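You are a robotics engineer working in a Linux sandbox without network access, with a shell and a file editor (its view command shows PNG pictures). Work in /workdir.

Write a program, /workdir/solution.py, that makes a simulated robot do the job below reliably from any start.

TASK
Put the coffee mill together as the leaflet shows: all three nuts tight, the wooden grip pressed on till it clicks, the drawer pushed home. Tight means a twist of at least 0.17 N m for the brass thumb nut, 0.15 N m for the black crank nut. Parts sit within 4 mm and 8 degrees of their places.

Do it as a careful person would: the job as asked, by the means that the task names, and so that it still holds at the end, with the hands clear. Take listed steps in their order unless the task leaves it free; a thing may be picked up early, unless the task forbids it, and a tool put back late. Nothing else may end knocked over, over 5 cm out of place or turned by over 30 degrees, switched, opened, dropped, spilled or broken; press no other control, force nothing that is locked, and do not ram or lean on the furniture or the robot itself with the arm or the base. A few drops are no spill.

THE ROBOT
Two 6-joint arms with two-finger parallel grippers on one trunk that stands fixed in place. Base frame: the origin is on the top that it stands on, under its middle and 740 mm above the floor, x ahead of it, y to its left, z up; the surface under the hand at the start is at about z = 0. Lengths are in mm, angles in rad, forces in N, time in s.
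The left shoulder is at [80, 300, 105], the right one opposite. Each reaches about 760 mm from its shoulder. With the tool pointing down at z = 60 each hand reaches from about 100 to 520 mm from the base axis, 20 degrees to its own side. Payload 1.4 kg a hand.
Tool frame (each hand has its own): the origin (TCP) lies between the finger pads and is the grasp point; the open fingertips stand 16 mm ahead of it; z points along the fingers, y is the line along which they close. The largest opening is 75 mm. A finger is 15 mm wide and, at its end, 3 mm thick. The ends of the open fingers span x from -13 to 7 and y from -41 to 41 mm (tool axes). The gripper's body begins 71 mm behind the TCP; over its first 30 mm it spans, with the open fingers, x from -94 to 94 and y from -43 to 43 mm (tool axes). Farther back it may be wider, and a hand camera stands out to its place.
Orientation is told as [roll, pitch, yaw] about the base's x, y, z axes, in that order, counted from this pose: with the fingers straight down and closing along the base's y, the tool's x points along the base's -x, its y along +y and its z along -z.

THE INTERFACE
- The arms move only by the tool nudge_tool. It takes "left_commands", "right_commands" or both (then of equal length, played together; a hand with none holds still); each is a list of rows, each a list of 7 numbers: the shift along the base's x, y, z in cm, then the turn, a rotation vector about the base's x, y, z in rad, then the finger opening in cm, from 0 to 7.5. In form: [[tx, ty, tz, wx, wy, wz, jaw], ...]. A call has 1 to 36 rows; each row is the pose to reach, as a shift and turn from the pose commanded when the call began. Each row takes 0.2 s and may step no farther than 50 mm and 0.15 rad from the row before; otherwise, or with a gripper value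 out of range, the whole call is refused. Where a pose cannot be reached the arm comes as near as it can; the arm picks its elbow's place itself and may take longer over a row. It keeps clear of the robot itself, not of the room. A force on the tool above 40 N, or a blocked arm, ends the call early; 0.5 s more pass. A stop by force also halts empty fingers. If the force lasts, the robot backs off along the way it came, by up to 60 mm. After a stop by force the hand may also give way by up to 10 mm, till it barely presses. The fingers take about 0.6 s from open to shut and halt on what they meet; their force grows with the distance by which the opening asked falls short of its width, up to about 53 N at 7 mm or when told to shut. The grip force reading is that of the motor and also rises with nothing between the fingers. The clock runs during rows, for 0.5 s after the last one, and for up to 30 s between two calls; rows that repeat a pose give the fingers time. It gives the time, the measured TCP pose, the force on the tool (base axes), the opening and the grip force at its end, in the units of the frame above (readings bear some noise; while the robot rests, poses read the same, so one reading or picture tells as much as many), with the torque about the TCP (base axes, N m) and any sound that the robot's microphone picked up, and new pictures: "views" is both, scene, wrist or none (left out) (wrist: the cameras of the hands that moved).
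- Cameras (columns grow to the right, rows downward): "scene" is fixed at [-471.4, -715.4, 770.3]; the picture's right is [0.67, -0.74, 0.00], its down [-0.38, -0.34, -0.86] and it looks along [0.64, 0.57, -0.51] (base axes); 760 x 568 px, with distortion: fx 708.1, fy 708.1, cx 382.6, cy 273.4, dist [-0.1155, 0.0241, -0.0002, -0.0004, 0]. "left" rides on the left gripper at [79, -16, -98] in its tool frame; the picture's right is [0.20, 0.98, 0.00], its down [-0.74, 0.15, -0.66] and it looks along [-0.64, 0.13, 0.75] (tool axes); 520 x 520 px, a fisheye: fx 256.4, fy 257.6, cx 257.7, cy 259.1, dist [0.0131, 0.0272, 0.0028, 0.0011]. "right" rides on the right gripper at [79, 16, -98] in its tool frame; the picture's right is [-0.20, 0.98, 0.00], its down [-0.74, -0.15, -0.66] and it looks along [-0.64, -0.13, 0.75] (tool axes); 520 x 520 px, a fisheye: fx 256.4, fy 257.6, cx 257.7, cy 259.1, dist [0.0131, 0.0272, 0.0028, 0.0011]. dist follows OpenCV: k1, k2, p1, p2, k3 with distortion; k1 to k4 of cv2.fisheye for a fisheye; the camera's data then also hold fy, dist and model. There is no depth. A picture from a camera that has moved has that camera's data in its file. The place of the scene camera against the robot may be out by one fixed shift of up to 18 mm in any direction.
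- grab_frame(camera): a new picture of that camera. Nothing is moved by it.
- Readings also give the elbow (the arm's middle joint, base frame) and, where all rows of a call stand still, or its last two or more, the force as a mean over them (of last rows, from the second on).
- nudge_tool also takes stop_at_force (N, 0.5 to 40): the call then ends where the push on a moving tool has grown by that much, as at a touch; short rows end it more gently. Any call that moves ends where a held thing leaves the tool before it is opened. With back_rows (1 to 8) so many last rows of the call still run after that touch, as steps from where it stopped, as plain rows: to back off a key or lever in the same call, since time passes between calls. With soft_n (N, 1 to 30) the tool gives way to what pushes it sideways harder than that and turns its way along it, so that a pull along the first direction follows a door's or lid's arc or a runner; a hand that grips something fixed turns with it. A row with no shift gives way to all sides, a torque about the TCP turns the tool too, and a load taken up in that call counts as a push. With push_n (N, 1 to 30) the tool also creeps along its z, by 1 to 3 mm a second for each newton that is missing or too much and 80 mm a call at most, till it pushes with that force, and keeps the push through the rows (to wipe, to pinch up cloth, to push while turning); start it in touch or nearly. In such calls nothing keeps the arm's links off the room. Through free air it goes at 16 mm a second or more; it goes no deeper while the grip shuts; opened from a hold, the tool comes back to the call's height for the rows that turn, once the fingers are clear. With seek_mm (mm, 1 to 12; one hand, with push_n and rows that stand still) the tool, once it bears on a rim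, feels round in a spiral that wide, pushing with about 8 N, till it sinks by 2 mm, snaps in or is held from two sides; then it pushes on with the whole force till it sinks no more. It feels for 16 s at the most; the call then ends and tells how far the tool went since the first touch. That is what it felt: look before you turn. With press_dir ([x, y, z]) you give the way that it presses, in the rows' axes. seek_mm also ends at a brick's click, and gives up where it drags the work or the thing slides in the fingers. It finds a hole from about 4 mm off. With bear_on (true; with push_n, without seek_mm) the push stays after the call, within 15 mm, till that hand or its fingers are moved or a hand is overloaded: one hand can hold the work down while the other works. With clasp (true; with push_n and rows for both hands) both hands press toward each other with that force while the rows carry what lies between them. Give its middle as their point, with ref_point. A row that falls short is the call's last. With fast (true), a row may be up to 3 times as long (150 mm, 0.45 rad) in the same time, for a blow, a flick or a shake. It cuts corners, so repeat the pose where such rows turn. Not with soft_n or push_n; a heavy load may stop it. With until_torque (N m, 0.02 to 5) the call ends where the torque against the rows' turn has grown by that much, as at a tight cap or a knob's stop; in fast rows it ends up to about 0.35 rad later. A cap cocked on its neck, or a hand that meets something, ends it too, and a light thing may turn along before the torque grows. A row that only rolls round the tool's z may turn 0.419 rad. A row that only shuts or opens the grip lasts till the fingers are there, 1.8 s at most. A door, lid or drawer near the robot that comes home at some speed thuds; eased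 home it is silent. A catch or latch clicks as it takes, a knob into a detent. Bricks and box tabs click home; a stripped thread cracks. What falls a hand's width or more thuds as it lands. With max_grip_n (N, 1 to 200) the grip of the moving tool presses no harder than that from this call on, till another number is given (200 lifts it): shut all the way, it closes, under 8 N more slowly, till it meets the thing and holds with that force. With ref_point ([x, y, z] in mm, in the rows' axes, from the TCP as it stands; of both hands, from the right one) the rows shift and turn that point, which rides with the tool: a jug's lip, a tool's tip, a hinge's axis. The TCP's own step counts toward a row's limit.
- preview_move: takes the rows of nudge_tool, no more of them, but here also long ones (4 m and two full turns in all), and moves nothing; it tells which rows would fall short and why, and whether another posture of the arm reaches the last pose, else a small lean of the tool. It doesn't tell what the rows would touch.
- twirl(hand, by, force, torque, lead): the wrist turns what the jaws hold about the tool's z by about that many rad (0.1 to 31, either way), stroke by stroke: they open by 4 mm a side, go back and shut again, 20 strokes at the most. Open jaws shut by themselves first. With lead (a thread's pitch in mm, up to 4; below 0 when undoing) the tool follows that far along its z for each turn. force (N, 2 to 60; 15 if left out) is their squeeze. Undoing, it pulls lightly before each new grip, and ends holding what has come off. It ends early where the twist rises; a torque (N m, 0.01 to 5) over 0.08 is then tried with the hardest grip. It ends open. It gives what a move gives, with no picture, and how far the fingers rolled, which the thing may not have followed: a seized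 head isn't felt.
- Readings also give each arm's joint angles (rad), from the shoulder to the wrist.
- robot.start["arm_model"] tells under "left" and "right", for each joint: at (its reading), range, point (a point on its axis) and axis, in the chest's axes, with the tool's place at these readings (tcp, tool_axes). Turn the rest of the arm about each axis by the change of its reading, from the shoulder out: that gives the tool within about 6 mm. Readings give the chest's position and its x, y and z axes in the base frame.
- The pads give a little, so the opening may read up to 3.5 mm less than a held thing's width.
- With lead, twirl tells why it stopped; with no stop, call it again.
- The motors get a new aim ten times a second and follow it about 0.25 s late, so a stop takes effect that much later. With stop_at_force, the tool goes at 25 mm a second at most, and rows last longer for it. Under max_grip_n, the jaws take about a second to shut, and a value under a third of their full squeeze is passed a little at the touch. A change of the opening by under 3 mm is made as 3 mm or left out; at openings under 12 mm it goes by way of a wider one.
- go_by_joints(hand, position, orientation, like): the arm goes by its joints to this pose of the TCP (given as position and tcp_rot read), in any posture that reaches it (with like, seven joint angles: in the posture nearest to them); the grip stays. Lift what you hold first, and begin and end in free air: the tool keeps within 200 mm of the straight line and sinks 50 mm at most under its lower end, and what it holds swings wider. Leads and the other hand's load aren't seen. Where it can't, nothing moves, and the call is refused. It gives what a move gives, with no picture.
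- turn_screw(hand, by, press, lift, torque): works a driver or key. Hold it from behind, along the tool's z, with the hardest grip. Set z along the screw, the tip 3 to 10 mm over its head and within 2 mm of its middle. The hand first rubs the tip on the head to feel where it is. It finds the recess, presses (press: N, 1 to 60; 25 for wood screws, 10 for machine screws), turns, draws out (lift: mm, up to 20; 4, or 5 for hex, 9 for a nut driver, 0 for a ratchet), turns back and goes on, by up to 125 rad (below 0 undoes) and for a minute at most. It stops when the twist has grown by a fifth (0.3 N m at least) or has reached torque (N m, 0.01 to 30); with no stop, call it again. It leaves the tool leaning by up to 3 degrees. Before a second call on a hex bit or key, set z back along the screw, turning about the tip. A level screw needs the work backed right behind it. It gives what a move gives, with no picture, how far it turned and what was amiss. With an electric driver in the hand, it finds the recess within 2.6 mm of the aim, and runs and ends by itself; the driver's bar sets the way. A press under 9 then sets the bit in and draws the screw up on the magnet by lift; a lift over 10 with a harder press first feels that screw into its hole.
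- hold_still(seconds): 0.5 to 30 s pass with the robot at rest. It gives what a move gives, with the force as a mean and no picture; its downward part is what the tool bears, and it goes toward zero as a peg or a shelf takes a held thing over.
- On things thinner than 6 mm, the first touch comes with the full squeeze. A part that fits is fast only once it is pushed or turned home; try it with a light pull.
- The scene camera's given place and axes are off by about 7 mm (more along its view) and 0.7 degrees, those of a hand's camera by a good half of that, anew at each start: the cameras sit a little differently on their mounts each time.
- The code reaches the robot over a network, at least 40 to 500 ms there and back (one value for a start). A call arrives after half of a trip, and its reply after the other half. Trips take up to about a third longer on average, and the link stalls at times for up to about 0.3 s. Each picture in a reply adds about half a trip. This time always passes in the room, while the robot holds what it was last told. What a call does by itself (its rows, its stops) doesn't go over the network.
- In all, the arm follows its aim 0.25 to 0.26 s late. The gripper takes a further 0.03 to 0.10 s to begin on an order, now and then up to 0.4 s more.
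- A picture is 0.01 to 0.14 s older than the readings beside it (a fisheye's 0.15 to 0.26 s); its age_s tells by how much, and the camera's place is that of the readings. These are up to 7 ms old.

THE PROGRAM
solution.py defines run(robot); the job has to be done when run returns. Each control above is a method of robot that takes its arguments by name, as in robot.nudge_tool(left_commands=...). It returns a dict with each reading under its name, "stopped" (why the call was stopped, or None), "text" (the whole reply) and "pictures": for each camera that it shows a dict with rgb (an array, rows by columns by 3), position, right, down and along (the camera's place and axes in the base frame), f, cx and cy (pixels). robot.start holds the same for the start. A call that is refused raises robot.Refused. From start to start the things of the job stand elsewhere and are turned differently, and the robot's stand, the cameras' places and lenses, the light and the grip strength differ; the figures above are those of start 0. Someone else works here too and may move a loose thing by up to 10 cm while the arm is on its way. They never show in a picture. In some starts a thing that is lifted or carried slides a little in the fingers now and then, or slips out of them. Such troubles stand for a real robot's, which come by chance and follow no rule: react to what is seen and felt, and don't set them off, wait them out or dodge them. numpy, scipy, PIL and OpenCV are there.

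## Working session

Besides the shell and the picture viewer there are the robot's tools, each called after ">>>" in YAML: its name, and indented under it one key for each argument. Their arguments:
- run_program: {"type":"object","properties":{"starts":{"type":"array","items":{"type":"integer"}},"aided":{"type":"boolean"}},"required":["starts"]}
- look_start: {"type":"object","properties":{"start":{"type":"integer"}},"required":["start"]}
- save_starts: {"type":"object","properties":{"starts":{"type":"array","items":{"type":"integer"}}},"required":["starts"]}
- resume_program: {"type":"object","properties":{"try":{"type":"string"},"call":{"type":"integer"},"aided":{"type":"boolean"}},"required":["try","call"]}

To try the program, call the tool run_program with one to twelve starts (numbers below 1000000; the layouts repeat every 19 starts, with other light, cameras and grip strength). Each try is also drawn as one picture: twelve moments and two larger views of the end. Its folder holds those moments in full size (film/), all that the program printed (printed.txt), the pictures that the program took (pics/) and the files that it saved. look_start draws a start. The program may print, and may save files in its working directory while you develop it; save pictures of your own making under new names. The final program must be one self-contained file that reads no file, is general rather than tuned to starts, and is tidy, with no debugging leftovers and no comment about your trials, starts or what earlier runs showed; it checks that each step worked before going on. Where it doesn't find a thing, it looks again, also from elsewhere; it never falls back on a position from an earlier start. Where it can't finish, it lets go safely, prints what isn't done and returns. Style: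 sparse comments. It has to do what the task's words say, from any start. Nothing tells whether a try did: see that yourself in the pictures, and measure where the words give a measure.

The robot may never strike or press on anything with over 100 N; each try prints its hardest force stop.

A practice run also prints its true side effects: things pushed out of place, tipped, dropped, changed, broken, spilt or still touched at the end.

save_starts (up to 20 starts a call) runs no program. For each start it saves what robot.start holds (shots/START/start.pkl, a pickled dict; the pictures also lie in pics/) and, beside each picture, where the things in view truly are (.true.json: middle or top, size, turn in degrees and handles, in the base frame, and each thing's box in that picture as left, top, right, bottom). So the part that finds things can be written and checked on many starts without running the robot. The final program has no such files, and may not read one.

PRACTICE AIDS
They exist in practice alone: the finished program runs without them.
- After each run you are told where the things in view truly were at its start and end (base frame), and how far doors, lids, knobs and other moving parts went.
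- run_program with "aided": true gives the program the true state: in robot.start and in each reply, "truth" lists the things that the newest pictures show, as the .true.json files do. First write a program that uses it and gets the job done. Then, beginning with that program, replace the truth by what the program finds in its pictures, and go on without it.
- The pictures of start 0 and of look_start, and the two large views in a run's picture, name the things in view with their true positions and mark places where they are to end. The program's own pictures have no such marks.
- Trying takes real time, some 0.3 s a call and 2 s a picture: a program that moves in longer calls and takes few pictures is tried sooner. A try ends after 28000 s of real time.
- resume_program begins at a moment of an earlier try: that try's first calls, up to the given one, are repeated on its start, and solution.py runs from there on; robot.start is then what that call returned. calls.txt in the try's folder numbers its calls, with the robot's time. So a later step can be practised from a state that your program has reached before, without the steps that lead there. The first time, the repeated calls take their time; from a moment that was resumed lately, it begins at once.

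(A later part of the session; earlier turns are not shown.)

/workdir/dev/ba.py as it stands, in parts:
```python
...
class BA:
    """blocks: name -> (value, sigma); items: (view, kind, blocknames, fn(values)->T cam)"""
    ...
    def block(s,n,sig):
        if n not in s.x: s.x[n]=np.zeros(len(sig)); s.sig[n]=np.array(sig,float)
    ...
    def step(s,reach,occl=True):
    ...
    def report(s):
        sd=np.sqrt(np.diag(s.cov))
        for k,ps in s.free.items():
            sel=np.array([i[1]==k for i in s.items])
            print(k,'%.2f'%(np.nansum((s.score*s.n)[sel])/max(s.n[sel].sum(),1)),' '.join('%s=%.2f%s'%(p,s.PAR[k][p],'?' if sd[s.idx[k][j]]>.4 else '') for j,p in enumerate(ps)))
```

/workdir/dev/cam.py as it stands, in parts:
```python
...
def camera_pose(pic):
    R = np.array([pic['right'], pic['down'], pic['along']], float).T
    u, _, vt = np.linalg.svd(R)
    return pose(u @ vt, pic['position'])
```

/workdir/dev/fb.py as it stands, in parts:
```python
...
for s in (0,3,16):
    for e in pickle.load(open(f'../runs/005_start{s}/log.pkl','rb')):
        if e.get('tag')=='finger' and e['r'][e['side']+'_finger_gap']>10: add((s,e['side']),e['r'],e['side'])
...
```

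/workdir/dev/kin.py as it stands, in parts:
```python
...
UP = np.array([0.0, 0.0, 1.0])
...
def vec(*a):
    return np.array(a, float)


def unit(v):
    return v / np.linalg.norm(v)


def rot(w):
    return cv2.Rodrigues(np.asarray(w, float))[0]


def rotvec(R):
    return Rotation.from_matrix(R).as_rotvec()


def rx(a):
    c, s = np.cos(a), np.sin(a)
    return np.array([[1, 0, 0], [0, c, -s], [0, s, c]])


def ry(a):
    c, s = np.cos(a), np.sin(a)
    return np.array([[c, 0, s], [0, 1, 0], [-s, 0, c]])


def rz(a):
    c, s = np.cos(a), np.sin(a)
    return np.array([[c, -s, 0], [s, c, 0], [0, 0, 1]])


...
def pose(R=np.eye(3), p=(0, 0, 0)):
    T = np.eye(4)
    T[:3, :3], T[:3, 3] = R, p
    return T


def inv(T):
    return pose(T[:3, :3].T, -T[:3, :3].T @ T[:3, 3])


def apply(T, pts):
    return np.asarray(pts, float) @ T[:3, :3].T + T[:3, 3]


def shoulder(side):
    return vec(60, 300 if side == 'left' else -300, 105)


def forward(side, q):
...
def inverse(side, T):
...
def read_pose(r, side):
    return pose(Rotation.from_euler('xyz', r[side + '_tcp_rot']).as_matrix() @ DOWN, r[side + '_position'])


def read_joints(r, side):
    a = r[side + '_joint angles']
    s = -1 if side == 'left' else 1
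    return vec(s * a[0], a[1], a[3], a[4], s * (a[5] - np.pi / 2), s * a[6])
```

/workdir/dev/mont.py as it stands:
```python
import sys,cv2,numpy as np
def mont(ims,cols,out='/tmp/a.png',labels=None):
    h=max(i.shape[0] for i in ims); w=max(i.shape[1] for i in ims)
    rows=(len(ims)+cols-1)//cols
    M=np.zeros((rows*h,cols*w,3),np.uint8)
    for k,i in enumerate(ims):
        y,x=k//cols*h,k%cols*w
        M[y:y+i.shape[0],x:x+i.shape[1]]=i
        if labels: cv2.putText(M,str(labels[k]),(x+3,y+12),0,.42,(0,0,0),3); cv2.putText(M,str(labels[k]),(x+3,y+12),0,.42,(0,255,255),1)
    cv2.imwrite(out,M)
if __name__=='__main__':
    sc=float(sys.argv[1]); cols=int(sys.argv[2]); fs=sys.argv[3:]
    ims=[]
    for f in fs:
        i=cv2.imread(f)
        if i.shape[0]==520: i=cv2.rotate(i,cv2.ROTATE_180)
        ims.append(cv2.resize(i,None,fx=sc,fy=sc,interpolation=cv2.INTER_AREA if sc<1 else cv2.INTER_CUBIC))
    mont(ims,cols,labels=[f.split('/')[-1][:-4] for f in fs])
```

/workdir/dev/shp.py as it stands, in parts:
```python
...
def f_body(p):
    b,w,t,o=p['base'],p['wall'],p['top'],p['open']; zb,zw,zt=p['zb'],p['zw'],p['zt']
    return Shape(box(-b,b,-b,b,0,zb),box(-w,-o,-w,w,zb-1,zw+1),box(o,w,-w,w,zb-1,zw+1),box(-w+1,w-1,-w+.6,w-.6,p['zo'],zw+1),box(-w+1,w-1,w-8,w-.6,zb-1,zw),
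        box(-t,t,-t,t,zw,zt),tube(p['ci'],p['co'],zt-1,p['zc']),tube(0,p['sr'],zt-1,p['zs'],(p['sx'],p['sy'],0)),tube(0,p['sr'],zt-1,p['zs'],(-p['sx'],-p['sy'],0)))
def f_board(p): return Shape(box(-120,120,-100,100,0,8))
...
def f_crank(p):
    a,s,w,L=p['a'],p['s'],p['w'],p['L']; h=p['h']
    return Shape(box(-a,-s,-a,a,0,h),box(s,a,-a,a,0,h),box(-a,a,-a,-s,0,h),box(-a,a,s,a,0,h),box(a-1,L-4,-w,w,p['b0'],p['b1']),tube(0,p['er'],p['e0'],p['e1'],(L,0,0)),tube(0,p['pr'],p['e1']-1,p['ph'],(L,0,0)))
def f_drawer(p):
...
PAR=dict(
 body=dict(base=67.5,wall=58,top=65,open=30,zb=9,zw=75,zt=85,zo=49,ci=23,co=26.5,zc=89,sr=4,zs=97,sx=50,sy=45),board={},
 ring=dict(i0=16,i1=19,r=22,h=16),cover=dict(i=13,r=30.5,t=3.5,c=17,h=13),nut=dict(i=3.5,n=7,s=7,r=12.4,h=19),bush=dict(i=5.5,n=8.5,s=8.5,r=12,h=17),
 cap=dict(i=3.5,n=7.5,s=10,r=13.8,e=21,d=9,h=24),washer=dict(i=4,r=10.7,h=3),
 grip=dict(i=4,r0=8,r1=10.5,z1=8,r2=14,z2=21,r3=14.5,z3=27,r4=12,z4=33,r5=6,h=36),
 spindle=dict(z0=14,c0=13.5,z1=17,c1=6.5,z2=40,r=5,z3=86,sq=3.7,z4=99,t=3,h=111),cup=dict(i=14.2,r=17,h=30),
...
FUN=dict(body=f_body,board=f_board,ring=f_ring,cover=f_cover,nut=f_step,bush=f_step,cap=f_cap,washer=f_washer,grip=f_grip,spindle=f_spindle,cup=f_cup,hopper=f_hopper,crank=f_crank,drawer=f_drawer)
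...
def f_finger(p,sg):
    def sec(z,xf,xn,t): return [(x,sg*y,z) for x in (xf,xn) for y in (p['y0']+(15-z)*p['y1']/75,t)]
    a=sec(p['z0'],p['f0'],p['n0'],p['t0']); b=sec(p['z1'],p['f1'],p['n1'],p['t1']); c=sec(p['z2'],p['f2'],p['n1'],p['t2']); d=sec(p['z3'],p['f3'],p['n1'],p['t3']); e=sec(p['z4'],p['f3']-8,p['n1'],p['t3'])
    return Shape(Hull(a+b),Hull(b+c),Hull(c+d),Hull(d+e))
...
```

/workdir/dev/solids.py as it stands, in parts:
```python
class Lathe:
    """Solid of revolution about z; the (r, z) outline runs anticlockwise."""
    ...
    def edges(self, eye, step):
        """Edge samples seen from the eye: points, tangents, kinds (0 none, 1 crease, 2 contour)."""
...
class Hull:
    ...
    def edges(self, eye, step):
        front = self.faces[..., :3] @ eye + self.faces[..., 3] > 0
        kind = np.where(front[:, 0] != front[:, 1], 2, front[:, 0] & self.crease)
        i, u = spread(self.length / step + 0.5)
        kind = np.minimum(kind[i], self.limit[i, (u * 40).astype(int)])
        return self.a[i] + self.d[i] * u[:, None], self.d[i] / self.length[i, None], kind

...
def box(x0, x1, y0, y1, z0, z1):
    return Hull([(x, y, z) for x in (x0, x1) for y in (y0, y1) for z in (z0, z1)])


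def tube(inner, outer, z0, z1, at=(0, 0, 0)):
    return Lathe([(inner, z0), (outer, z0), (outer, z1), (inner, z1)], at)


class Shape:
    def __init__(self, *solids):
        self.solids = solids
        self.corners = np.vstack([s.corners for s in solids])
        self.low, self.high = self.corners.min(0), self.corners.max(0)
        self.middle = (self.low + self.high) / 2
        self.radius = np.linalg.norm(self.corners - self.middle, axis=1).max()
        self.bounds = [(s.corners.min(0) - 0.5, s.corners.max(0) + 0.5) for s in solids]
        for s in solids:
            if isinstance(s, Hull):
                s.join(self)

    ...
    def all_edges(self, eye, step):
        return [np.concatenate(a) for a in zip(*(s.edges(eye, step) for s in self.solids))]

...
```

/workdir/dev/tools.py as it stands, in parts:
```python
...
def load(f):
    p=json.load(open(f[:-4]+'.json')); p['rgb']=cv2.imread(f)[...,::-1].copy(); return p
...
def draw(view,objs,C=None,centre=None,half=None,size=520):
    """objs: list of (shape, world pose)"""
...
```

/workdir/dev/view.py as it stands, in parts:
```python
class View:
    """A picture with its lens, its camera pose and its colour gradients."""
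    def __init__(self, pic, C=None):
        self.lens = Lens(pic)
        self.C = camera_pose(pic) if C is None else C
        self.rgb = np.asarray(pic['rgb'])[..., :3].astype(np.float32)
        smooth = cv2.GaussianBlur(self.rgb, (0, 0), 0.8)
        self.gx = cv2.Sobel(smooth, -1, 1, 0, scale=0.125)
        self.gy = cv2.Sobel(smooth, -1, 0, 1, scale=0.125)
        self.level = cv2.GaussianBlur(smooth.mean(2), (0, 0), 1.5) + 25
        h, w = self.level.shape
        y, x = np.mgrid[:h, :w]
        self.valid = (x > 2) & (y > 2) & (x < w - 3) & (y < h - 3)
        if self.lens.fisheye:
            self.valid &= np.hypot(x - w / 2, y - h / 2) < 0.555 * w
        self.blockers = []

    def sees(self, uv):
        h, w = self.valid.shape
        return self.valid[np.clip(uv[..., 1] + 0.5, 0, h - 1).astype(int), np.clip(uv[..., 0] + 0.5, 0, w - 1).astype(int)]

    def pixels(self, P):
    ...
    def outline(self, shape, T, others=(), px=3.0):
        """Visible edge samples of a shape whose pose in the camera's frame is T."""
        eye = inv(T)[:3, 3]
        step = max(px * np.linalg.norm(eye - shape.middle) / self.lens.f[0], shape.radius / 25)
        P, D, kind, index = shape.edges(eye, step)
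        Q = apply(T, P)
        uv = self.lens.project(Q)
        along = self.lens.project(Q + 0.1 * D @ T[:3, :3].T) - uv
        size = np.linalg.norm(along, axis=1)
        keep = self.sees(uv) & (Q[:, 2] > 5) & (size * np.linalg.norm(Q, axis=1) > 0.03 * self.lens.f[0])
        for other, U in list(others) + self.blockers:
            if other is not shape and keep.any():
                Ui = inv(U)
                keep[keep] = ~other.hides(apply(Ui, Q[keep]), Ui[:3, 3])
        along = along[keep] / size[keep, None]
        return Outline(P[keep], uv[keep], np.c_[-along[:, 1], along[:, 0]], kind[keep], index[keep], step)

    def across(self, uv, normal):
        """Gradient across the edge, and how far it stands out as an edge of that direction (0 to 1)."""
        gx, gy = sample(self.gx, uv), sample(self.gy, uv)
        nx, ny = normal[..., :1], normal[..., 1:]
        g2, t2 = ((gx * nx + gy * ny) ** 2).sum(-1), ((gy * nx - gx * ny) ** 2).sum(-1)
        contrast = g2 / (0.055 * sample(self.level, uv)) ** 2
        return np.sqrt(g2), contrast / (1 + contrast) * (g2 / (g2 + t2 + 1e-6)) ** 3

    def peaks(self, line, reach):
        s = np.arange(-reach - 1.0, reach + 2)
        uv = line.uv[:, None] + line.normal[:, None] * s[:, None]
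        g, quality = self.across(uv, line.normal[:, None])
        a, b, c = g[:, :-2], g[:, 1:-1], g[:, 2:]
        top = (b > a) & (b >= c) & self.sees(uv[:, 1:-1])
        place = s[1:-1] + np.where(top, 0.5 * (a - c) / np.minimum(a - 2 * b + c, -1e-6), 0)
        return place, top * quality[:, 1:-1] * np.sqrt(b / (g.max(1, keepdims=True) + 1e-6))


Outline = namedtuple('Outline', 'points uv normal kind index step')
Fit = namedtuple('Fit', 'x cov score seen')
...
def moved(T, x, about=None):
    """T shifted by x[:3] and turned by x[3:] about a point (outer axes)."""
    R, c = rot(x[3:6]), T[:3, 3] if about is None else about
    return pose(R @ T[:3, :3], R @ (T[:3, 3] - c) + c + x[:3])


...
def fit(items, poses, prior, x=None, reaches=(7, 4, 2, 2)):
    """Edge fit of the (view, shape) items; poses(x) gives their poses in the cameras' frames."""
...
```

```bash
cd /workdir/dev; python3 - <<'E'
s=open('view.py').read()
s=s.replace("""        self.blockers = []

    def sees(self, uv):
        h, w = self.valid.shape
        return self.valid[np.clip(uv[..., 1] + 0.5, 0, h - 1).astype(int), np.clip(uv[..., 0] + 0.5, 0, w - 1).astype(int)]
""","""        self.depth = np.where(self.valid, 1e4, 0).astype(np.float32)

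    def mask_hand(self, mount, gap):
        \"\"\"Notes for each pixel how far the camera sees before its own hand is in the way.\"\"\"
        top, bottom = 180, 366
        y, x = np.mgrid[top:bottom:2, :self.depth.shape[1]:2]
        rays = self.lens.rays(np.stack([x, y], -1) + 0.5) @ mount[:3, :3].T
        near = np.full(x.shape, 1e4, np.float32)
        for sign in (1, -1):
            eye, ray = mount[:3, 3] * [1, sign, 1] - [0, gap / 2, 0], rays * [1, sign, 1]
            for part in FINGER.solids:
                slope = ray @ part.planes[:, :3].T + 1e-9
                t = (0.6 - part.planes[:, 3] - part.planes[:, :3] @ eye) / slope
                enter, leave = np.where(slope < 0, t, 0).max(-1), np.where(slope > 0, t, 1e4).min(-1)
                near = np.where(enter < leave, np.minimum(near, enter + 3), near)
        near = cv2.erode(np.kron(near, np.ones((2, 2))).astype(np.float32), np.ones((3, 3), np.uint8))
        self.depth[top:bottom] = np.minimum(self.depth[top:bottom], near[:, :self.depth.shape[1]])
        self.depth[bottom:] = 0
        self.valid = self.depth > 1e3

    def sees(self, uv, far=1e3):
        h, w = self.depth.shape
        row, col = np.clip(uv[..., 1] + 0.5, 0, h - 1).astype(int), np.clip(uv[..., 0] + 0.5, 0, w - 1).astype(int)
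        return self.depth[row, col] > far
""")
s=s.replace("keep = self.sees(uv) & (Q[:, 2] > 5) & (size * np.linalg.norm(Q, axis=1) > 0.03 * self.lens.f[0])","far = np.linalg.norm(Q, axis=1)\n        keep = self.sees(uv, far) & (Q[:, 2] > 5) & (size * far > 0.03 * self.lens.f[0])")
s=s.replace("list(others) + self.blockers","others")
s=s.replace("kind[keep], index[keep], step)","kind[keep], far[keep], index[keep], step)").replace("normal kind index","normal kind far index")
s=s.replace("self.sees(uv[:, 1:-1])","self.sees(uv[:, 1:-1], line.far[:, None])")
open('view.py','w').write(s)
open('tools.py','a').write("""
FP,FX=pickle.load(open(D+'/finger.pkl','rb')); FINGER=f_finger(FP['finger'],1)
""")
E
cat > wb.py <<'E'
from ba import *
b=BA(PAR,FUN); S={k:FUN[k](PAR[k]) for k in FUN}
GR={0:-100}
def objects(s,L):
    things={}
    for t in [t for c in ('scene','left','right') for t in json.load(open(f'../shots/{s}/pics/000_{c}.true.json'))['things']]+[t for e in L[:45] for t in e['r'].get('truth',[])]:
        if t['name'] in KIND: things.setdefault((t['name'],round(t['centre'][0]/8)),t)
    objs=[]
    for t in things.values():
        k=KIND[t['name']]; sh=S[k]; R=rz(np.radians(t['yaw']))
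        if t['tilt']==180: R=R@rx(np.pi)
        elif k=='grip' and s==0: R=rz(np.radians(-100))@ry(np.radians(78))
        elif t['tilt']>15: continue
        if k=='drawer' and t['tilt']>0: continue
        c=np.array(t['centre'],float)
        if k=='board': c[2]=4
        T=pose(R,c-R@sh.middle)
        if t['tilt']==0 and k!='crank': T[2,3]=t['foot_top_z'][0]
        exact=k=='board' and t['centre'][0]%10==0
        sig=[.02,.02,.01,1e-4,1e-4,1e-4] if exact else [.3,.3,.01,1e-4,1e-4,.005] if k in('board','body','ring','cover','nut','cap','washer') and t['tilt']==0 else [.3,.3,.3,1e-4,1e-4,1e-4] if k in('bush','nut') else [1,1,1,.03,.03,.02] if k=='crank' else [2,2,2,.05,.05,.2] if k=='grip' else [.3,.3,.01,.01,.01,.01] if k=='spindle' else [1,1,.01,1e-4,1e-4,.01]
        objs.append((k,T,sig))
        if k=='spindle': objs.append(('cup',pose(p=[*c[:2],0]),[.3,.3,.01,1e-4,1e-4,1e-4]))
    return objs
def coarse(v,O):
    best=None
    for x0 in ([0]*6,):
      for roll in (0,-.04,.04):
        C=moved(v.C,np.r_[0,0,0,v.C[:3,2]*roll])
        ls=[v.outline(s,inv(C)@T,px=7) for s,T in O if s in (S['board'],S['body'],S['cover'],S['ring'],S['nut'],S['cap'])]
        uv=np.vstack([l.uv[l.kind==2] for l in ls]); n=np.vstack([l.normal[l.kind==2] for l in ls])
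        if len(uv)<20: return None,0
        g=np.stack(np.meshgrid(*[np.arange(-36,37,2.)]*2),-1).reshape(-1,2)
        U=uv[None]+g[:,None]; sc=(v.across(U,n[None])[1]*v.sees(U)).mean(1)
        sc=cv2.GaussianBlur(sc.reshape(37,37),(0,0),.8).ravel(); k=sc.argmax()
        c=uv.mean(0); w=np.cross(v.lens.rays(c+g[k]),v.lens.rays(c))
        C=C@pose(rot(w))
        f=fit([(v,s) for s,T in O],lambda x:[inv(moved(C,x))@T for s,T in O],[8,8,8,.04,.04,.04],reaches=(12,7,4,2))
        q=(f.score*f.seen).sum()/f.seen.sum()
        if best is None or q>best[1]: best=(moved(C,f.x),q)
        if q>.45: break
    return best
if __name__=='__main__':
  data=[]
  for s,run in ((0,'004_start0'),(0,'005_start0'),(3,'005_start3'),(16,'005_start16')):
    L=pickle.load(open(f'../runs/{run}/log.pkl','rb')); objs=objects(s,L)
    for i,e in enumerate(L):
        if e.get('tag','finger') in('finger','hand','home'): continue
        h=e['side']; p=e['r']['pictures'][h]; Tr=read_pose(e['r'],h); M=moved(inv(Tr)@camera_pose(p),FX[(s,h)])
        v=View(p,Tr@M); v.mask_hand(M,75)
        C,q=coarse(v,[(S[k],T) for k,T,_ in objs if k in('board','body','cover','ring','nut','cap','bush','washer','drawer','hopper')])
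        if C is not None: data.append(dict(s=s,run=run,i=i,h=h,M=M,C=C,q=q,Tr=Tr,qj=read_joints(e['r'],h),cmd=e['cmd'],tag=e['tag']))
    print(run,np.array([d['q'] for d in data if d['run']==run]))
  pickle.dump(data,open('wb0.pkl','wb'))
E
time python3 wb.py
```

```text
004_start0 [0.44 0.4  0.56 0.46 0.4  0.49 0.53 0.47 0.41 0.76 0.71 0.44 0.59 0.54 0.46 0.47 0.49 0.43 0.48 0.47 0.4  0.52 0.48 0.47 0.8  0.54 0.42 0.46 0.39 0.34 0.46
 0.36 0.44 0.36 0.38 0.37 0.46 0.34 0.17 0.42 0.35 0.36]
005_start0 [0.58 0.5  0.45 0.46 0.53 0.42 0.72 0.43 0.64 0.46 0.56 0.43 0.59 0.44 0.48 0.45 0.51 0.44 0.54 0.42 0.39 0.46 0.45 0.5  0.43 0.46 0.45 0.49 0.44 0.41 0.45
 0.51 0.42 0.47 0.41 0.39 0.39 0.43 0.4  0.56]
005_start3 [0.62 0.51 0.63 0.55 0.53 0.47 0.67 0.46 0.64 0.42 0.52 0.46 0.65 0.44 0.67 0.54 0.58 0.5  0.52 0.44 0.46 0.47 0.43 0.47 0.41 0.49 0.42 0.57 0.44 0.36 0.43
 0.54 0.42 0.49 0.41 0.48 0.41 0.45 0.42 0.48]
005_start16 [0.61 0.44 0.57 0.42 0.54 0.47 0.53 0.41 0.54 0.43 0.54 0.43 0.71 0.44 0.51 0.42 0.51 0.43 0.54 0.43 0.38 0.53 0.43 0.53 0.42 0.51 0.41 0.5  0.43 0.47 0.45
 0.54 0.51 0.57 0.44 0.5  0.44 0.61 0.45 0.44]
real	1m49.773s
user	1m49.676s
sys	0m2.934s
```

```bash
cd /workdir/dev; cat > wb2.py <<'E'
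from wb import *
data=[d for d in pickle.load(open('wb0.pkl','rb')) if d['q']>.3]
logs={r:pickle.load(open(f'../runs/{r}/log.pkl','rb')) for r in {d['run'] for d in data}}
OB={s:objects(s,logs[f'005_start{s}']) for s in (0,3,16)}
for d in data:
    v=View(logs[d['run']][d['i']]['r']['pictures'][d['h']],d['C']); v.mask_hand(d['M'],75); d['v']=v
    cb=('c',d['run'],d['i']); b.block(cb,[5,5,5,.03,.03,.03])
    for j,(k,T,sig) in enumerate(OB[d['s']]):
        ob=('o',d['s'],j,d['run']=='004_start0' and d['i']>56 and k in('spindle','hopper')); b.block(ob,sig if not ob[3] else [1.5,1.5,.01,.02,.02,.1])
        if np.linalg.norm(T[:3,3]-d['C'][:3,3])<(420 if k in('board','body') else 300):
            b.items.append((v,k,[cb,ob],lambda x,y,C=d['C'],T=T:inv(moved(C,x))@moved(T,y)))
b.free={k:list(PAR[k]) for k in PAR if k in FUN and PAR[k]}
b.shsig=1.5
for r in (6,6,5,4,3,3,2,2): print(b.step(r),flush=True)
b.report()
for d in data:
    d['C']=moved(d['C'],b.x[('c',d['run'],d['i'])]); I=b.idx[('c',d['run'],d['i'])]; d['cov']=b.cov[np.ix_(I,I)]
    sel=np.array([it[0] is d['v'] for it in b.items]); d['q']=np.nansum((b.score*b.n)[sel])/b.n[sel].sum()
    d['objs']=[(it[1],d['C']@b.T(it)) for it in b.items if it[0] is d['v']]; del d['v']
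pickle.dump((data,b.PAR),open('wb1.pkl','wb'))
E
time python3 wb2.py
cat > t8.py <<'E'
from tools import *
data,P=pickle.load(open('wb1.pkl','rb')); S={k:FUN[k](P[k]) for k in FUN}
L=pickle.load(open('../runs/004_start0/log.pkl','rb'))
ims=[]
for i,k,half in [(46,'body',40),(34,'nut',22),(38,'nut',22),(41,'cap',22),(15,'cover',36),(11,'bush',20),(42,'grip',26),(54,'ring',30),(20,'crank',62),(21,'crank',45),(58,'spindle',65),(56,'spindle',45),(61,'hopper',55),(59,'hopper',50),(64,'drawer',80),(68,'drawer',60)]:
    d=[d for d in data if d['run']=='004_start0' and d['i']==i]
    if not d: continue
    d=d[0]; v=View(L[i]['r']['pictures'][d['h']],d['C']); v.mask_hand(d['M'],75); v.rgb=255*(v.rgb/255)**.8
    T=min([T for kk,T in d['objs'] if kk==k],key=lambda T:np.linalg.norm(T[:3,3]-d['C'][:3,3]))
    ims.append(draw(v,[(S[kk],T) for kk,T in d['objs']],centre=apply(T,S[k].middle+([0,0,35] if k=='body' else 0)),half=half,size=380))
mont(ims,4)
E
python3 t8.py
```

```text
0.5049795729469962
0.5289242068971094
0.5415471893863142
0.5527607096691434
0.563234260208894
0.5634937491026746
0.5685117589103542
0.5779906593656708
body 0.58 base=66.70 wall=57.21 top=64.88 open=29.20 zb=11.83 zw=72.43 zt=83.89 zo=50.37 ci=23.58 co=24.10 zc=86.75 sr=4.00? zs=97.00? sx=50.00? sy=45.00?
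ring 0.60 i0=14.55 i1=21.72 r=21.75 h=15.75
cover 0.68 i=12.77 r=30.42 t=3.25 c=17.71 h=12.57
nut 0.53 i=3.08 n=7.26 s=7.11 r=12.39 h=18.61
bush 0.56 i=5.09 n=7.93 s=8.66 r=11.96 h=16.36
cap 0.70 i=3.50? n=7.83 s=10.84 r=14.06 e=19.29 d=13.45 h=20.83
washer 0.55 i=4.37 r=10.76 h=2.82
grip 0.42 i=8.80 r0=8.77 r1=9.62 z1=6.42? r2=13.36 z2=17.50? r3=14.46 z3=24.57 r4=13.34 z4=30.53 r5=8.93 h=34.84
spindle 0.60 z0=25.16 c0=14.83 z1=25.02 c1=5.38 z2=42.14 r=4.91 z3=88.25 sq=3.27 z4=98.47 t=2.88 h=109.99
cup 0.45 i=14.90 r=14.75 h=32.94
hopper 0.54 h=52.37 e=66.53 w=8.80 e0=0.59 e1=4.68 ei=3.61 er=10.93 ho=10.17 hi=9.97 ri=27.77 bw=2.92 zh=52.01 zb=49.38 hh=4.88 r0=29.79 zf=0.07 z1=16.80 r2=24.16 z2=21.73 r3=29.68 z3=36.15 r=27.68 rn=18.42
crank 0.47 a=10.02 s=3.18 w=5.75 L=85.31 h=12.17 b0=8.37 b1=8.59 er=8.90 e0=4.01 e1=10.79 pr=3.94 ph=27.94
drawer 0.53 w=27.67 L=95.46 h=36.80 t=3.32 f=7.12 z0=0.46 kn=2.45 k1=11.64 kr=8.75 k2=19.53 kz=22.60 ft=2.27 fw=37.65 fh=45.72
real	1m57.447s
user	2m1.525s
sys	0m3.566s
```

View /tmp/a.png

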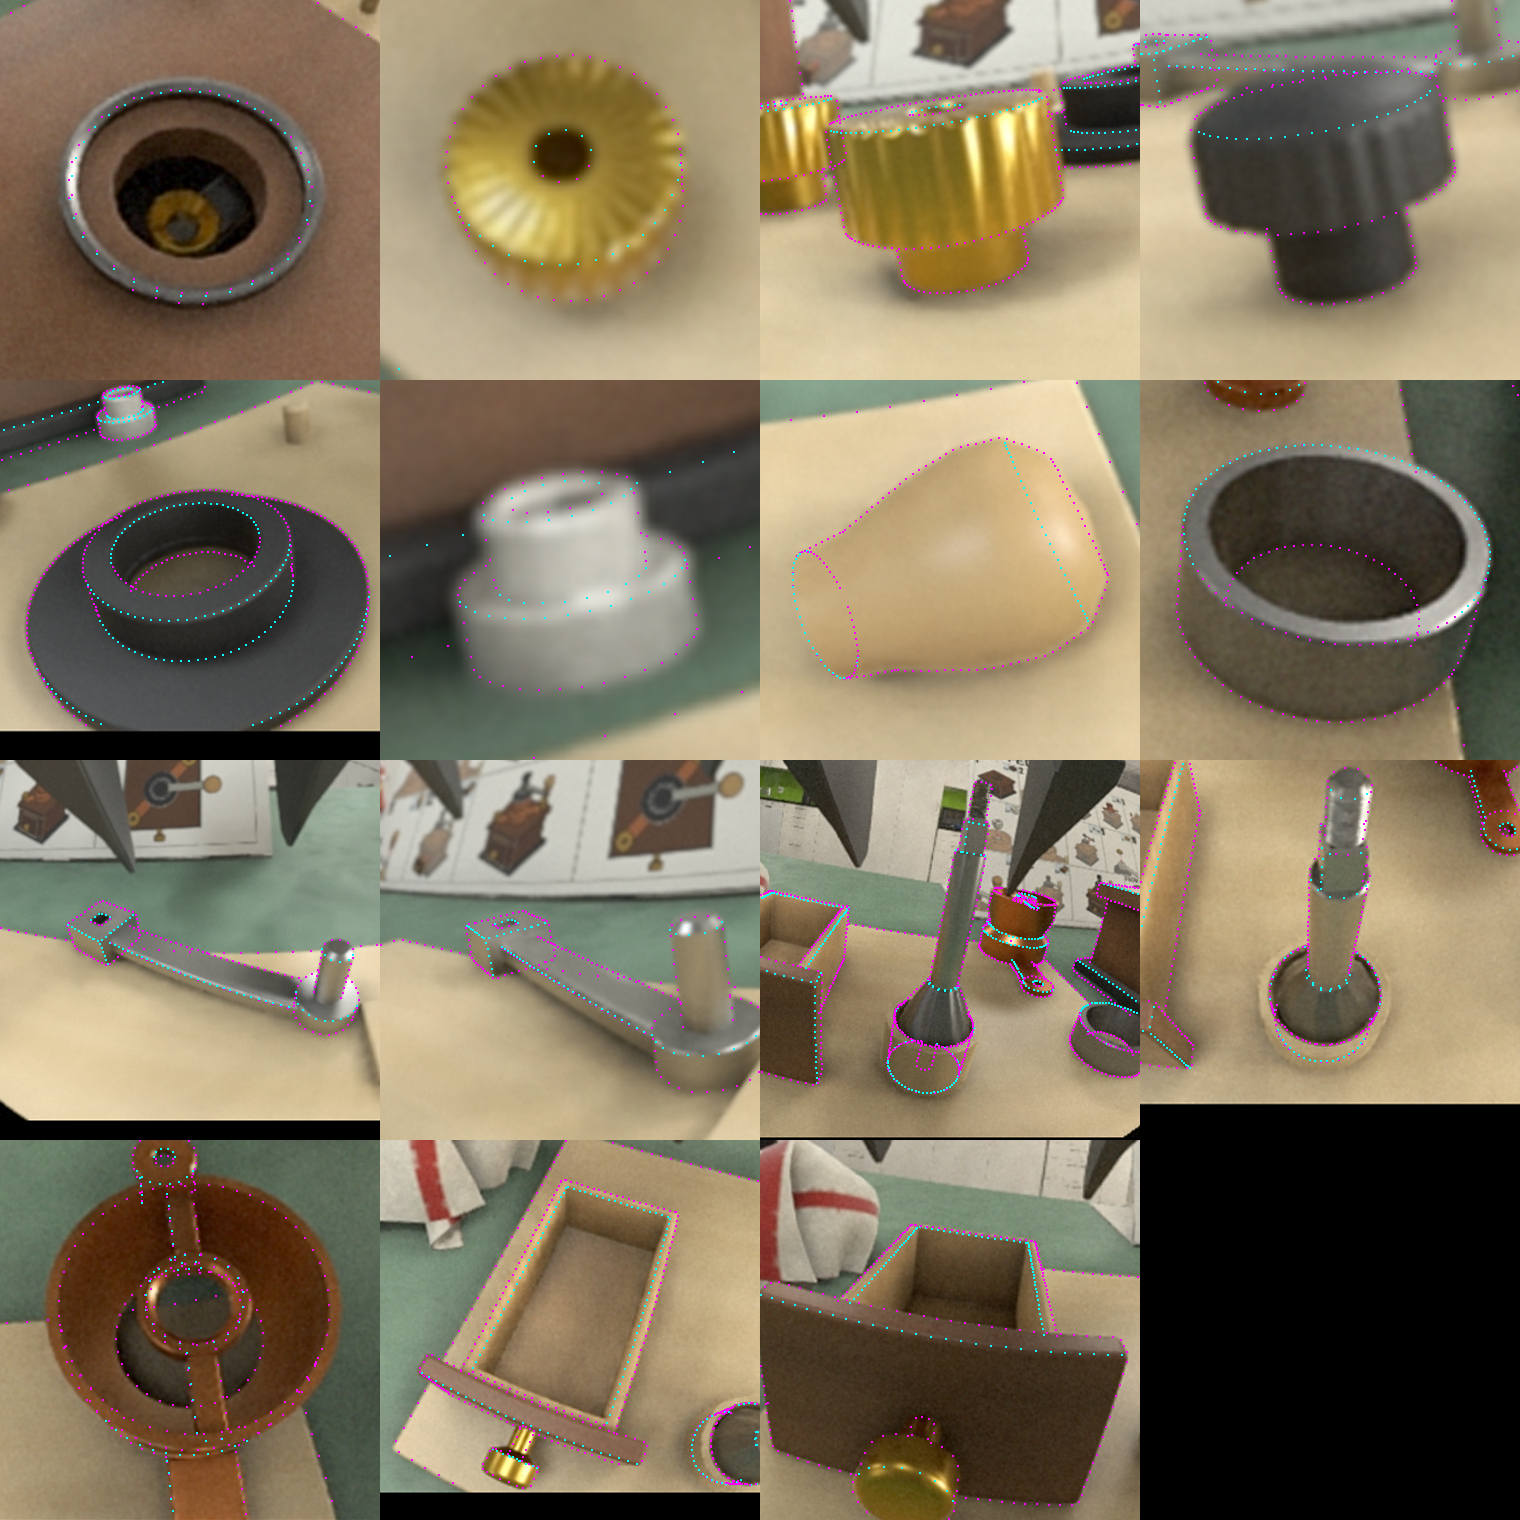

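```bash
cd /workdir/dev; cat > t9.py <<'E'
from tools import *
from scipy.optimize import least_squares
data,P=pickle.load(open('wb1.pkl','rb'))
def frames(side,q):
    A=rz(q[0]); o=shoulder(side); s=o+A@vec(20,0,0); e=s+A@ry(q[1])@vec(0,0,264); p=e+A@ry(q[1]+q[2])@vec(-60,0,245); B=A@ry(q[1]+q[2]+q[3]); w=p+74*B[:,2]; R=B@rx(q[4])
    return [o,s,e,p,w,w],[UP,A[:,1],A[:,1],A[:,1],B[:,0],R[:,2]]
def grav(side,q):
    pts,ax=frames(side,q); T=forward(side,q)
    ms=[(1,1.3,(pts[1]+pts[2])/2),(2,1.0,(pts[2]+pts[3])/2),(3,.45,(pts[3]+pts[4])/2),(4,.4,pts[4]),(5,.7,apply(T,[-38,0,-100]))]
    return np.array([sum(m*9.81e-3*np.cross(c-pts[j],-UP)@ax[j] for k,m,c in ms if k>=j) for j in range(6)])
for s in (0,3,16):
  for h in ('left','right'):
    D=[d for d in data if d['s']==s and d['h']==h and d['tag']=='cal' and d['q']>.45]
    for d in D: d['Tt']=d['C']@inv(d['M']); d['q0']=inverse(h,d['Tr']); d['g']=grav(h,d['q0']); d['sg']=np.sign(inverse(h,d['cmd'])-d['q0'])
    E=np.array([np.r_[d['Tt'][:3,3]-d['Tr'][:3,3],np.degrees(rotvec(d['Tt'][:3,:3]@d['Tr'][:3,:3].T))] for d in D])
    print(s,h,len(D),'raw mean',E.mean(0),'sd',E.std(0))
    for name in ('joint','tool','joint+tool','joint+tool+grav','joint+tool+grav+base','joint+tool+grav+base+lash'):
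        def pred(x,d):
            q=d['q0']+('joint' in name)*x[:6]+('grav' in name)*x[12:18]*d['g']+('lash' in name)*x[24:30]*d['sg']
            T=forward(h,q)@pose(rot(x[9:12]*('tool' in name)),x[6:9]*('tool' in name))
            return moved(T,x[18:24]*('base' in name),shoulder(h))
        def err(x):
            return np.array([np.r_[(T:=pred(x,d))[:3,3]-d['Tt'][:3,3],np.degrees(rotvec(T[:3,:3]@d['Tt'][:3,:3].T))] for d in D])
        sg=np.r_[[.04]*6,[4]*3,[.04]*3,[.03]*6,[3]*3,[.01]*3,[.01]*6]
        x=least_squares(lambda x:np.r_[(err(x)/[.5,.5,.5,.15,.15,.15]).ravel(),x/sg],np.zeros(30),x_scale=sg,loss='soft_l1').x
        print('   %-26s'%name,np.sqrt((err(x)**2).mean(0)), *(['j',np.degrees(x[:6]),'t',x[6:9],np.degrees(x[9:12]),'g',np.degrees(x[13:18])] if name=='joint+tool+grav' else []))
E
python3 t9.py
```

```text
0 left 20 raw mean [ 1.51  7.1  -3.54  2.32  1.73  2.02] sd [2.65 4.18 2.25 1.1  1.01 0.19]
   joint                      [2.2  3.59 1.26 0.49 0.48 0.22]
   tool                       [3.77 8.13 2.25 2.3  1.78 0.31]
   joint+tool                 [2.41 3.43 1.27 0.4  0.28 0.18]
   joint+tool+grav            [0.92 3.42 0.65 0.47 0.36 0.17] j [ 0.73  2.88 -3.79  3.18 -1.62 -0.75] t [ 0.81 -1.36  5.06] [ 0.35 -0.39 -0.39] g [-0.14  0.18  1.88  1.93  0.23]
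   joint+tool+grav+base       [0.55 0.53 0.31 0.14 0.19 0.15]
   joint+tool+grav+base+lash  [0.42 0.6  0.31 0.11 0.18 0.12]
0 right 20 raw mean [-1.25 -0.   -1.01 -0.74 -0.2  -0.02] sd [1.05 1.33 1.26 0.33 0.27 0.12]
   joint                      [1.24 1.44 1.36 0.34 0.24 0.13]
   tool                       [1.35 1.57 1.37 0.66 0.33 0.17]
   joint+tool                 [0.79 0.93 1.24 0.33 0.25 0.16]
   joint+tool+grav            [0.86 0.78 1.02 0.31 0.23 0.15] j [ 0.32 -0.25 -1.6  -0.1   0.58  0.14] t [-1.9   0.44 -1.22] [ 0.11 -0.15  0.03] g [ 0.04  0.4   0.4  -0.22  0.27]
   joint+tool+grav+base       [0.65 0.7  0.36 0.22 0.16 0.12]
   joint+tool+grav+base+lash  [0.68 0.68 0.3  0.22 0.15 0.11]
3 left 20 raw mean [ 0.06  5.43 -1.47  2.41  1.4  -0.4 ] sd [1.72 4.27 2.2  1.04 1.03 0.19]
   joint                      [1.67 4.19 1.41 0.4  0.49 0.14]
   tool                       [1.9  6.62 2.13 2.37 1.34 0.4 ]
   joint+tool                 [1.6  3.64 1.38 0.31 0.3  0.15]
   joint+tool+grav            [1.22 3.61 0.95 0.31 0.31 0.14] j [-0.07  2.38 -1.6   2.34 -1.9   0.14] t [-0.56 -1.25  0.96] [ 0.47 -0.34  0.45] g [-0.11 -0.03  1.39  1.52  0.09]
   joint+tool+grav+base       [0.47 0.5  0.5  0.1  0.26 0.13]
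   joint+tool+grav+base+lash  [0.52 0.48 0.49 0.09 0.2  0.11]
3 right 20 raw mean [-6.23  4.77  1.22  1.93 -0.67 -0.75] sd [2.92 1.55 2.13 0.26 0.87 0.41]
   joint                      [2.06 1.65 3.74 0.33 0.59 0.23]
   tool                       [4.43 3.75 1.72 0.96 0.99 0.44]
   joint+tool                 [1.95 1.13 2.87 0.36 0.48 0.26]
   joint+tool+grav            [1.59 1.24 1.13 0.37 0.45 0.24] j [ 0.65 -2.94  1.21 -2.5  -0.95  0.98] t [-0.01  1.1  -3.75] [ 0.07 -0.44  0.66] g [ 0.22  0.21 -0.02  1.89  0.65]
   joint+tool+grav+base       [0.84 0.63 0.27 0.07 0.27 0.16]
   joint+tool+grav+base+lash  [0.73 0.64 0.28 0.06 0.24 0.13]
16 left 20 raw mean [-4.23 -1.1   2.95 -0.6  -2.83  1.62] sd [3.38 6.32 2.08 1.37 0.46 0.19]
   joint                      [3.71 7.27 2.75 0.53 0.33 0.21]
   tool                       [5.18 5.81 1.91 1.42 2.04 0.41]
   joint+tool                 [3.43 5.44 2.82 0.54 0.35 0.2 ]
   joint+tool+grav            [2.92 5.79 1.32 0.56 0.42 0.2 ] j [-1.12 -4.9  14.6  -7.23 -0.63 -1.18] t [ -5.54   1.06 -19.29] [ 0.1   0.13 -1.57] g [ 0.29 -1.44  1.08  1.08  0.55]
   joint+tool+grav+base       [0.37 0.44 0.4  0.16 0.16 0.19]
   joint+tool+grav+base+lash  [0.34 0.47 0.45 0.13 0.14 0.11]
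16 right 20 raw mean [-5.48  6.9   0.35  0.15 -1.87  0.91] sd [2.69 2.33 1.95 0.35 0.4  0.19]
   joint                      [2.81 1.76 2.56 0.41 0.62 0.2 ]
   tool                       [5.78 5.91 1.97 0.42 1.45 0.17]
   joint+tool                 [2.24 1.17 2.38 0.38 0.61 0.19]
   joint+tool+grav            [1.71 1.37 1.15 0.44 0.48 0.19] j [ 1.54 -1.8   0.36 -1.94  1.16  0.17] t [-2.35  0.53 -3.49] [ 0.25 -0.17  0.04] g [ 0.17  0.23 -0.53  0.35 -0.54]
   joint+tool+grav+base       [0.86 0.36 0.44 0.11 0.24 0.14]
   joint+tool+grav+base+lash  [0.87 0.41 0.35 0.09 0.21 0.11]
```

```bash
cd /workdir/dev; python3 - <<'E'
s=open('t9.py').read()
s=s[:s.index("    for name in")]
s=s.replace("    print(s,h,len(D),'raw mean',E.mean(0),'sd',E.std(0))\n","")
s+='''    print(s,h)
    for name in ('joint shift','joint shift grav','joint shift grav tool','joint shift grav tool turn','joint shift grav tool link'):
        def pred(x,d):
            q=d['q0']+x[:6]+('grav' in name)*x[12:18]*d['g']
            T=forward(h,q)@pose(rot(x[9:12]*('tool' in name)),x[6:9]*('tool' in name))
            if 'link' in name:
                p,_=frames(h,q); T[:3,3]+=x[24]*unit(p[2]-p[1])+x[25]*unit(p[3]-p[2])
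            return moved(T,np.r_[x[18:21],x[21:24]*('turn' in name)],shoulder(h))
        def err(x):
            return np.array([np.r_[(T:=pred(x,d))[:3,3]-d['Tt'][:3,3],np.degrees(rotvec(T[:3,:3]@d['Tt'][:3,:3].T))] for d in D])
        sg=np.r_[[.04]*6,[1]*3,[.007]*3,[.02]*6,[20]*3,[.01]*3,[3]*6]
        x=least_squares(lambda x:np.r_[(err(x)/[.5,.5,.5,.15,.15,.15]).ravel(),x/sg],np.zeros(30),x_scale=sg,loss='soft_l1').x
        print('  %-26s'%name,np.sqrt((err(x)**2).mean(0)), *(['j',np.degrees(x[:6]).round(1),'t',x[6:9].round(1),np.degrees(x[9:12]).round(1),'g',np.degrees(x[13:18]).round(1),'b',x[18:21].round(1)] if name=='joint shift grav tool' else []))
'''
open('t10.py','w').write(s)
E
python3 t10.py
```

```text
0 left
  joint shift                [1.05 0.84 0.7  0.36 0.49 0.21]
  joint shift grav           [0.69 0.66 0.47 0.35 0.43 0.19]
  joint shift grav tool      [0.61 0.56 0.45 0.31 0.28 0.16] j [-0.6 -0.6 -2.8  3.6 -1.8 -2.4] t [ 0.  -0.5 -0.1] [ 0.3 -0.3  0. ] g [0.1 0.4 0.5 2.3 0.1] b [12.4  0.  -5.4]
  joint shift grav tool turn [0.57 0.52 0.3  0.14 0.19 0.15]
  joint shift grav tool link [0.53 0.5  0.4  0.32 0.25 0.16]
0 right
  joint shift                [1.11 1.35 1.27 0.34 0.19 0.13]
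  joint shift grav           [1.15 1.15 1.22 0.31 0.2  0.13]
  joint shift grav tool      [0.78 0.85 0.98 0.29 0.19 0.14] j [ 0.1  0.  -3.   0.5  0.6  0. ] t [-1.9  0.5 -0.8] [ 0.1 -0.1 -0.1] g [ 0.   0.5  0.3 -0.5  0.1] b [-1.5  0.4 -2.2]
  joint shift grav tool turn [0.63 0.74 0.36 0.22 0.16 0.12]
  joint shift grav tool link [0.78 0.84 0.97 0.29 0.2  0.15]
3 left
  joint shift                [1.01 1.55 0.87 0.36 0.49 0.14]
  joint shift grav           [0.81 1.39 0.9  0.31 0.49 0.13]
  joint shift grav tool      [0.5  0.6  0.81 0.25 0.3  0.14] j [-0.8 -0.1 -1.2  4.  -1.9 -0.1] t [-2.  -0.3 -1.5] [ 0.3 -0.3  0. ] g [ 0.  -0.   0.5  1.7  0.2] b [ 9.2 -0.5 -8.1]
  joint shift grav tool turn [0.46 0.54 0.49 0.1  0.26 0.13]
  joint shift grav tool link [0.53 0.57 0.68 0.26 0.28 0.15]
3 right
  joint shift                [1.13 1.75 1.31 0.23 0.55 0.23]
  joint shift grav           [1.17 1.24 1.02 0.25 0.44 0.22]
  joint shift grav tool      [1.03 0.86 0.92 0.17 0.3  0.23] j [-0.2 -0.6 -1.3 -1.6 -0.9  0.9] t [-0.1  1.4 -2.3] [-0.1 -0.3 -0.1] g [0.1 0.2 0.5 0.9 0.3] b [-9.1 -1.6 -2.7]
  joint shift grav tool turn [0.81 0.66 0.27 0.07 0.27 0.16]
  joint shift grav tool link [1.06 0.72 0.93 0.17 0.29 0.23]
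16 left
  joint shift                [0.96 0.86 1.15 0.5  0.28 0.19]
  joint shift grav           [0.61 0.7  1.01 0.55 0.26 0.19]
  joint shift grav tool      [0.44 0.5  0.92 0.44 0.29 0.19] j [-0.1 -0.5  4.  -3.3 -0.5 -1.8] t [-0.3 -1.3 -2.4] [0.2 0.1 0.1] g [ 0.  -0.8  0.7  0.1  0.2] b [-13.9   1.6  -1.7]
  joint shift grav tool turn [0.39 0.45 0.4  0.16 0.16 0.19]
  joint shift grav tool link [0.41 0.45 0.88 0.44 0.28 0.19]
16 right
  joint shift                [1.82 0.74 1.6  0.23 0.37 0.19]
  joint shift grav           [1.77 0.69 1.39 0.23 0.31 0.19]
  joint shift grav tool      [0.95 0.47 1.19 0.16 0.27 0.19] j [ 0.1 -0.1 -2.4 -1.2  1.  -1.1] t [-1.9  0.6 -1.1] [ 0.1 -0.2 -0.1] g [ 0.1  0.3  0.1  0.3 -0.2] b [-10.9   2.3  -1.3]
  joint shift grav tool turn [0.85 0.36 0.44 0.11 0.24 0.14]
  joint shift grav tool link [0.96 0.47 1.19 0.16 0.27 0.19]
```

```bash
cd /workdir/dev
python3 - <<'E'
s=open('solids.py').read()
s=s.replace("zip(*(s.edges(eye, step) for s in self.solids))","zip(*(s.edges(eye, min(step, cap)) for s, cap in zip(self.solids, self.steps))")
s=s.replace("for s, cap in zip(self.solids, self.steps))]","for s, cap in zip(self.solids, self.steps)))]")
s=s.replace("return [np.concatenate(a) for a in zip(*(s.edges(eye, min(step, cap)) for s, cap in zip(self.solids, self.steps)))]","found = [s.edges(eye, max(step, least)) for s, least in zip(self.solids, self.steps)]\n        return [np.concatenate(a) for a in zip(*found)]")
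s=s.replace("        for s in solids:\n            if isinstance","        self.steps = [round(np.linalg.norm(high - low) / 45, 1) for low, high in self.bounds]\n        for s in solids:\n            if isinstance")
open('solids.py','w').write(s)
s=open('view.py').read()
s=s.replace("step = max(px * np.linalg.norm(eye - shape.middle) / self.lens.f[0], shape.radius / 25)","step = px * np.linalg.norm(eye - shape.middle) / self.lens.f[0]")
open('view.py','w').write(s)
s=open('shp.py').read()
s=s.replace("box(-t,t,-t,t,zw,zt),tube(p['ci'],p['co'],zt-1,p['zc'])","box(-t,t,-t,t,zw,zt),Lathe([(p['ci'],zt),(p['co'],zt),(p['co'],p['zc']),(p['ci']+.1,p['zc'])]),tube(p['hole'],p['hole']+.05,zt,zt+.05)")
s=s.replace("""box(a-1,L-4,-w,w,p['b0'],p['b1'])""","""box(a-1,L-4,-w,w,p['b0'],p['b1'])""")
s+='''
PAR['body'].update(base=67,wall=57.3,top=64.9,open=29.2,zb=11.9,zw=72.3,zt=83.9,zo=50.4,ci=22.5,co=26.3,zc=87,sr=3,zs=97,sx=47,sy=47,hole=15)
PAR['ring'].update(i0=15,i1=18.3,r=21.8,h=15.8); PAR['cover'].update(i=12.8,r=30.4,t=3.2,c=17.7,h=12.7); PAR['nut'].update(i=3.1,n=7.3,s=7.1,r=12.4,h=18.7)
PAR['bush'].update(i=5.2,n=7.9,s=8.7,r=12,h=16.6); PAR['cap'].update(n=7.8,s=10.8,r=14,e=20.5,d=8,h=23); PAR['washer'].update(i=4,r=10.7,h=2.9)
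PAR['grip'].update(i=4.2,r0=8.7,r1=9.6,z1=6.5,r2=13.4,z2=17.5,r3=14.5,z3=24.5,r4=12.8,z4=31.5,r5=7.5,h=35.6)
PAR['spindle'].update(z0=15,c0=13.5,z1=24,c1=5.6,z2=42,r=4.95,z3=88.2,sq=3.3,z4=98.5,t=2.9,h=110.5); PAR['cup'].update(i=14.8,r=17.5,h=33)
PAR['hopper'].update(h=52.2,e=66.5,w=8.8,e0=.5,e1=4.6,ei=3.8,er=10.9,ho=11.5,hi=8.2,ri=27.9,bw=2.9,zh=52,zb=50,hh=5,r0=29.8,z1=16.8,r2=24.2,z2=21.7,r3=29.6,z3=36.2,r=30.4,rn=18.4)
PAR['crank'].update(a=10,s=3.5,w=5.8,L=85.2,h=12.1,b0=5,b1=10.5,er=8.9,e0=4,e1=10.8,pr=3.95,ph=28.5)
PAR['drawer'].update(w=27.7,L=95.5,h=36.8,t=3.3,f=7.1,kn=3,k1=11.6,kr=8.7,k2=19.6,kz=22.6,ft=2.8,fw=37.7,fh=45.8)
'''
open('shp.py','w').write(s)
s=open('wb2.py').read()
s=s.replace("pickle.load(open('wb0.pkl','rb')) if d['q']>.3]","pickle.load(open('wb1.pkl','rb'))[0] if d['q']>.36]").replace("'wb1.pkl','wb'","'wb2.pkl','wb'").replace("b.shsig=1.5","b.shsig=.7")
s=s.replace("b.free={k:list(PAR[k]) for k in PAR if k in FUN and PAR[k]}","b.free={'body':['sx','sy']}; b.shsig=3\nfor r in (6,4,3): print(b.step(r),flush=True)\nb.P0=copy.deepcopy(b.PAR); b.free={k:list(PAR[k]) for k in PAR if k in FUN and PAR[k]}").replace("(6,6,5,4,3,3,2,2)","(2,2,2,2,2)")
open('wb2.py','w').write(s)
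s=open('t8.py').read()
s=s.replace('wb1','wb2').replace("(34,'nut',22),(38,'nut',22),","(47,'body',70),(3,'body',70),").replace("(15,'cover',36),(11,'bush',20),(42,'grip',26),","(60,'hopper',50),").replace("(56,'spindle',45),","").replace(",(64,'drawer',80),(68,'drawer',60)",",(25,'washer',18)").replace("size=380","size=340")
open('t8.py','w').write(s)
E
time python3 wb2.py | tail -14; python3 t8.py
```

```text
0.5752325265688282
body 0.58 base=66.69 wall=57.22 top=64.90 open=29.23 zb=11.90 zw=72.39 zt=83.88 zo=50.60 ci=23.10 co=25.72 zc=87.56 sr=2.84 zs=95.91 sx=47.14 sy=47.00 hole=15.18
ring 0.62 i0=14.54 i1=18.30 r=21.70 h=16.00
cover 0.68 i=12.79 r=30.43 t=3.23 c=17.68 h=12.56
nut 0.54 i=3.08 n=7.26 s=7.11 r=12.39 h=18.62
bush 0.56 i=5.08 n=7.95 s=8.64 r=11.96 h=16.36
cap 0.62 i=3.50? n=7.81 s=10.81 r=14.01 e=19.86 d=9.61 h=23.34
washer 0.55 i=4.37 r=10.75 h=2.80
grip 0.46 i=4.54 r0=8.77 r1=9.62 z1=6.45? r2=13.20 z2=17.01? r3=14.41 z3=24.48 r4=13.25 z4=30.58 r5=8.61 h=35.01
spindle 0.55 z0=15.04? c0=14.77 z1=25.13 c1=5.41 z2=42.19 r=4.91 z3=88.33 sq=3.25 z4=98.51 t=2.87 h=110.03
cup 0.48 i=14.83 r=17.90 h=32.93
hopper 0.56 h=52.13 e=66.49 w=8.79 e0=0.67 e1=4.72 ei=3.59 er=10.94 ho=11.81 hi=8.37 ri=27.65 bw=2.83 zh=50.08 zb=49.22 hh=1.15 r0=29.76 zf=0.13 z1=16.82 r2=24.14 z2=21.72 r3=29.21 z3=34.82 r=30.38 rn=18.33
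crank 0.45 a=10.02 s=3.19 w=5.70 L=85.25 h=12.19 b0=4.56 b1=8.73 er=8.91 e0=4.12 e1=10.97 pr=3.95 ph=28.16
drawer 0.53 w=27.68 L=95.45 h=36.78 t=3.33 f=7.11 z0=0.50 kn=2.31 k1=11.66 kr=8.75 k2=19.50 kz=22.52 ft=2.30 fw=37.66 fh=45.74
real	1m49.438s
user	1m53.051s
sys	0m3.208s
```

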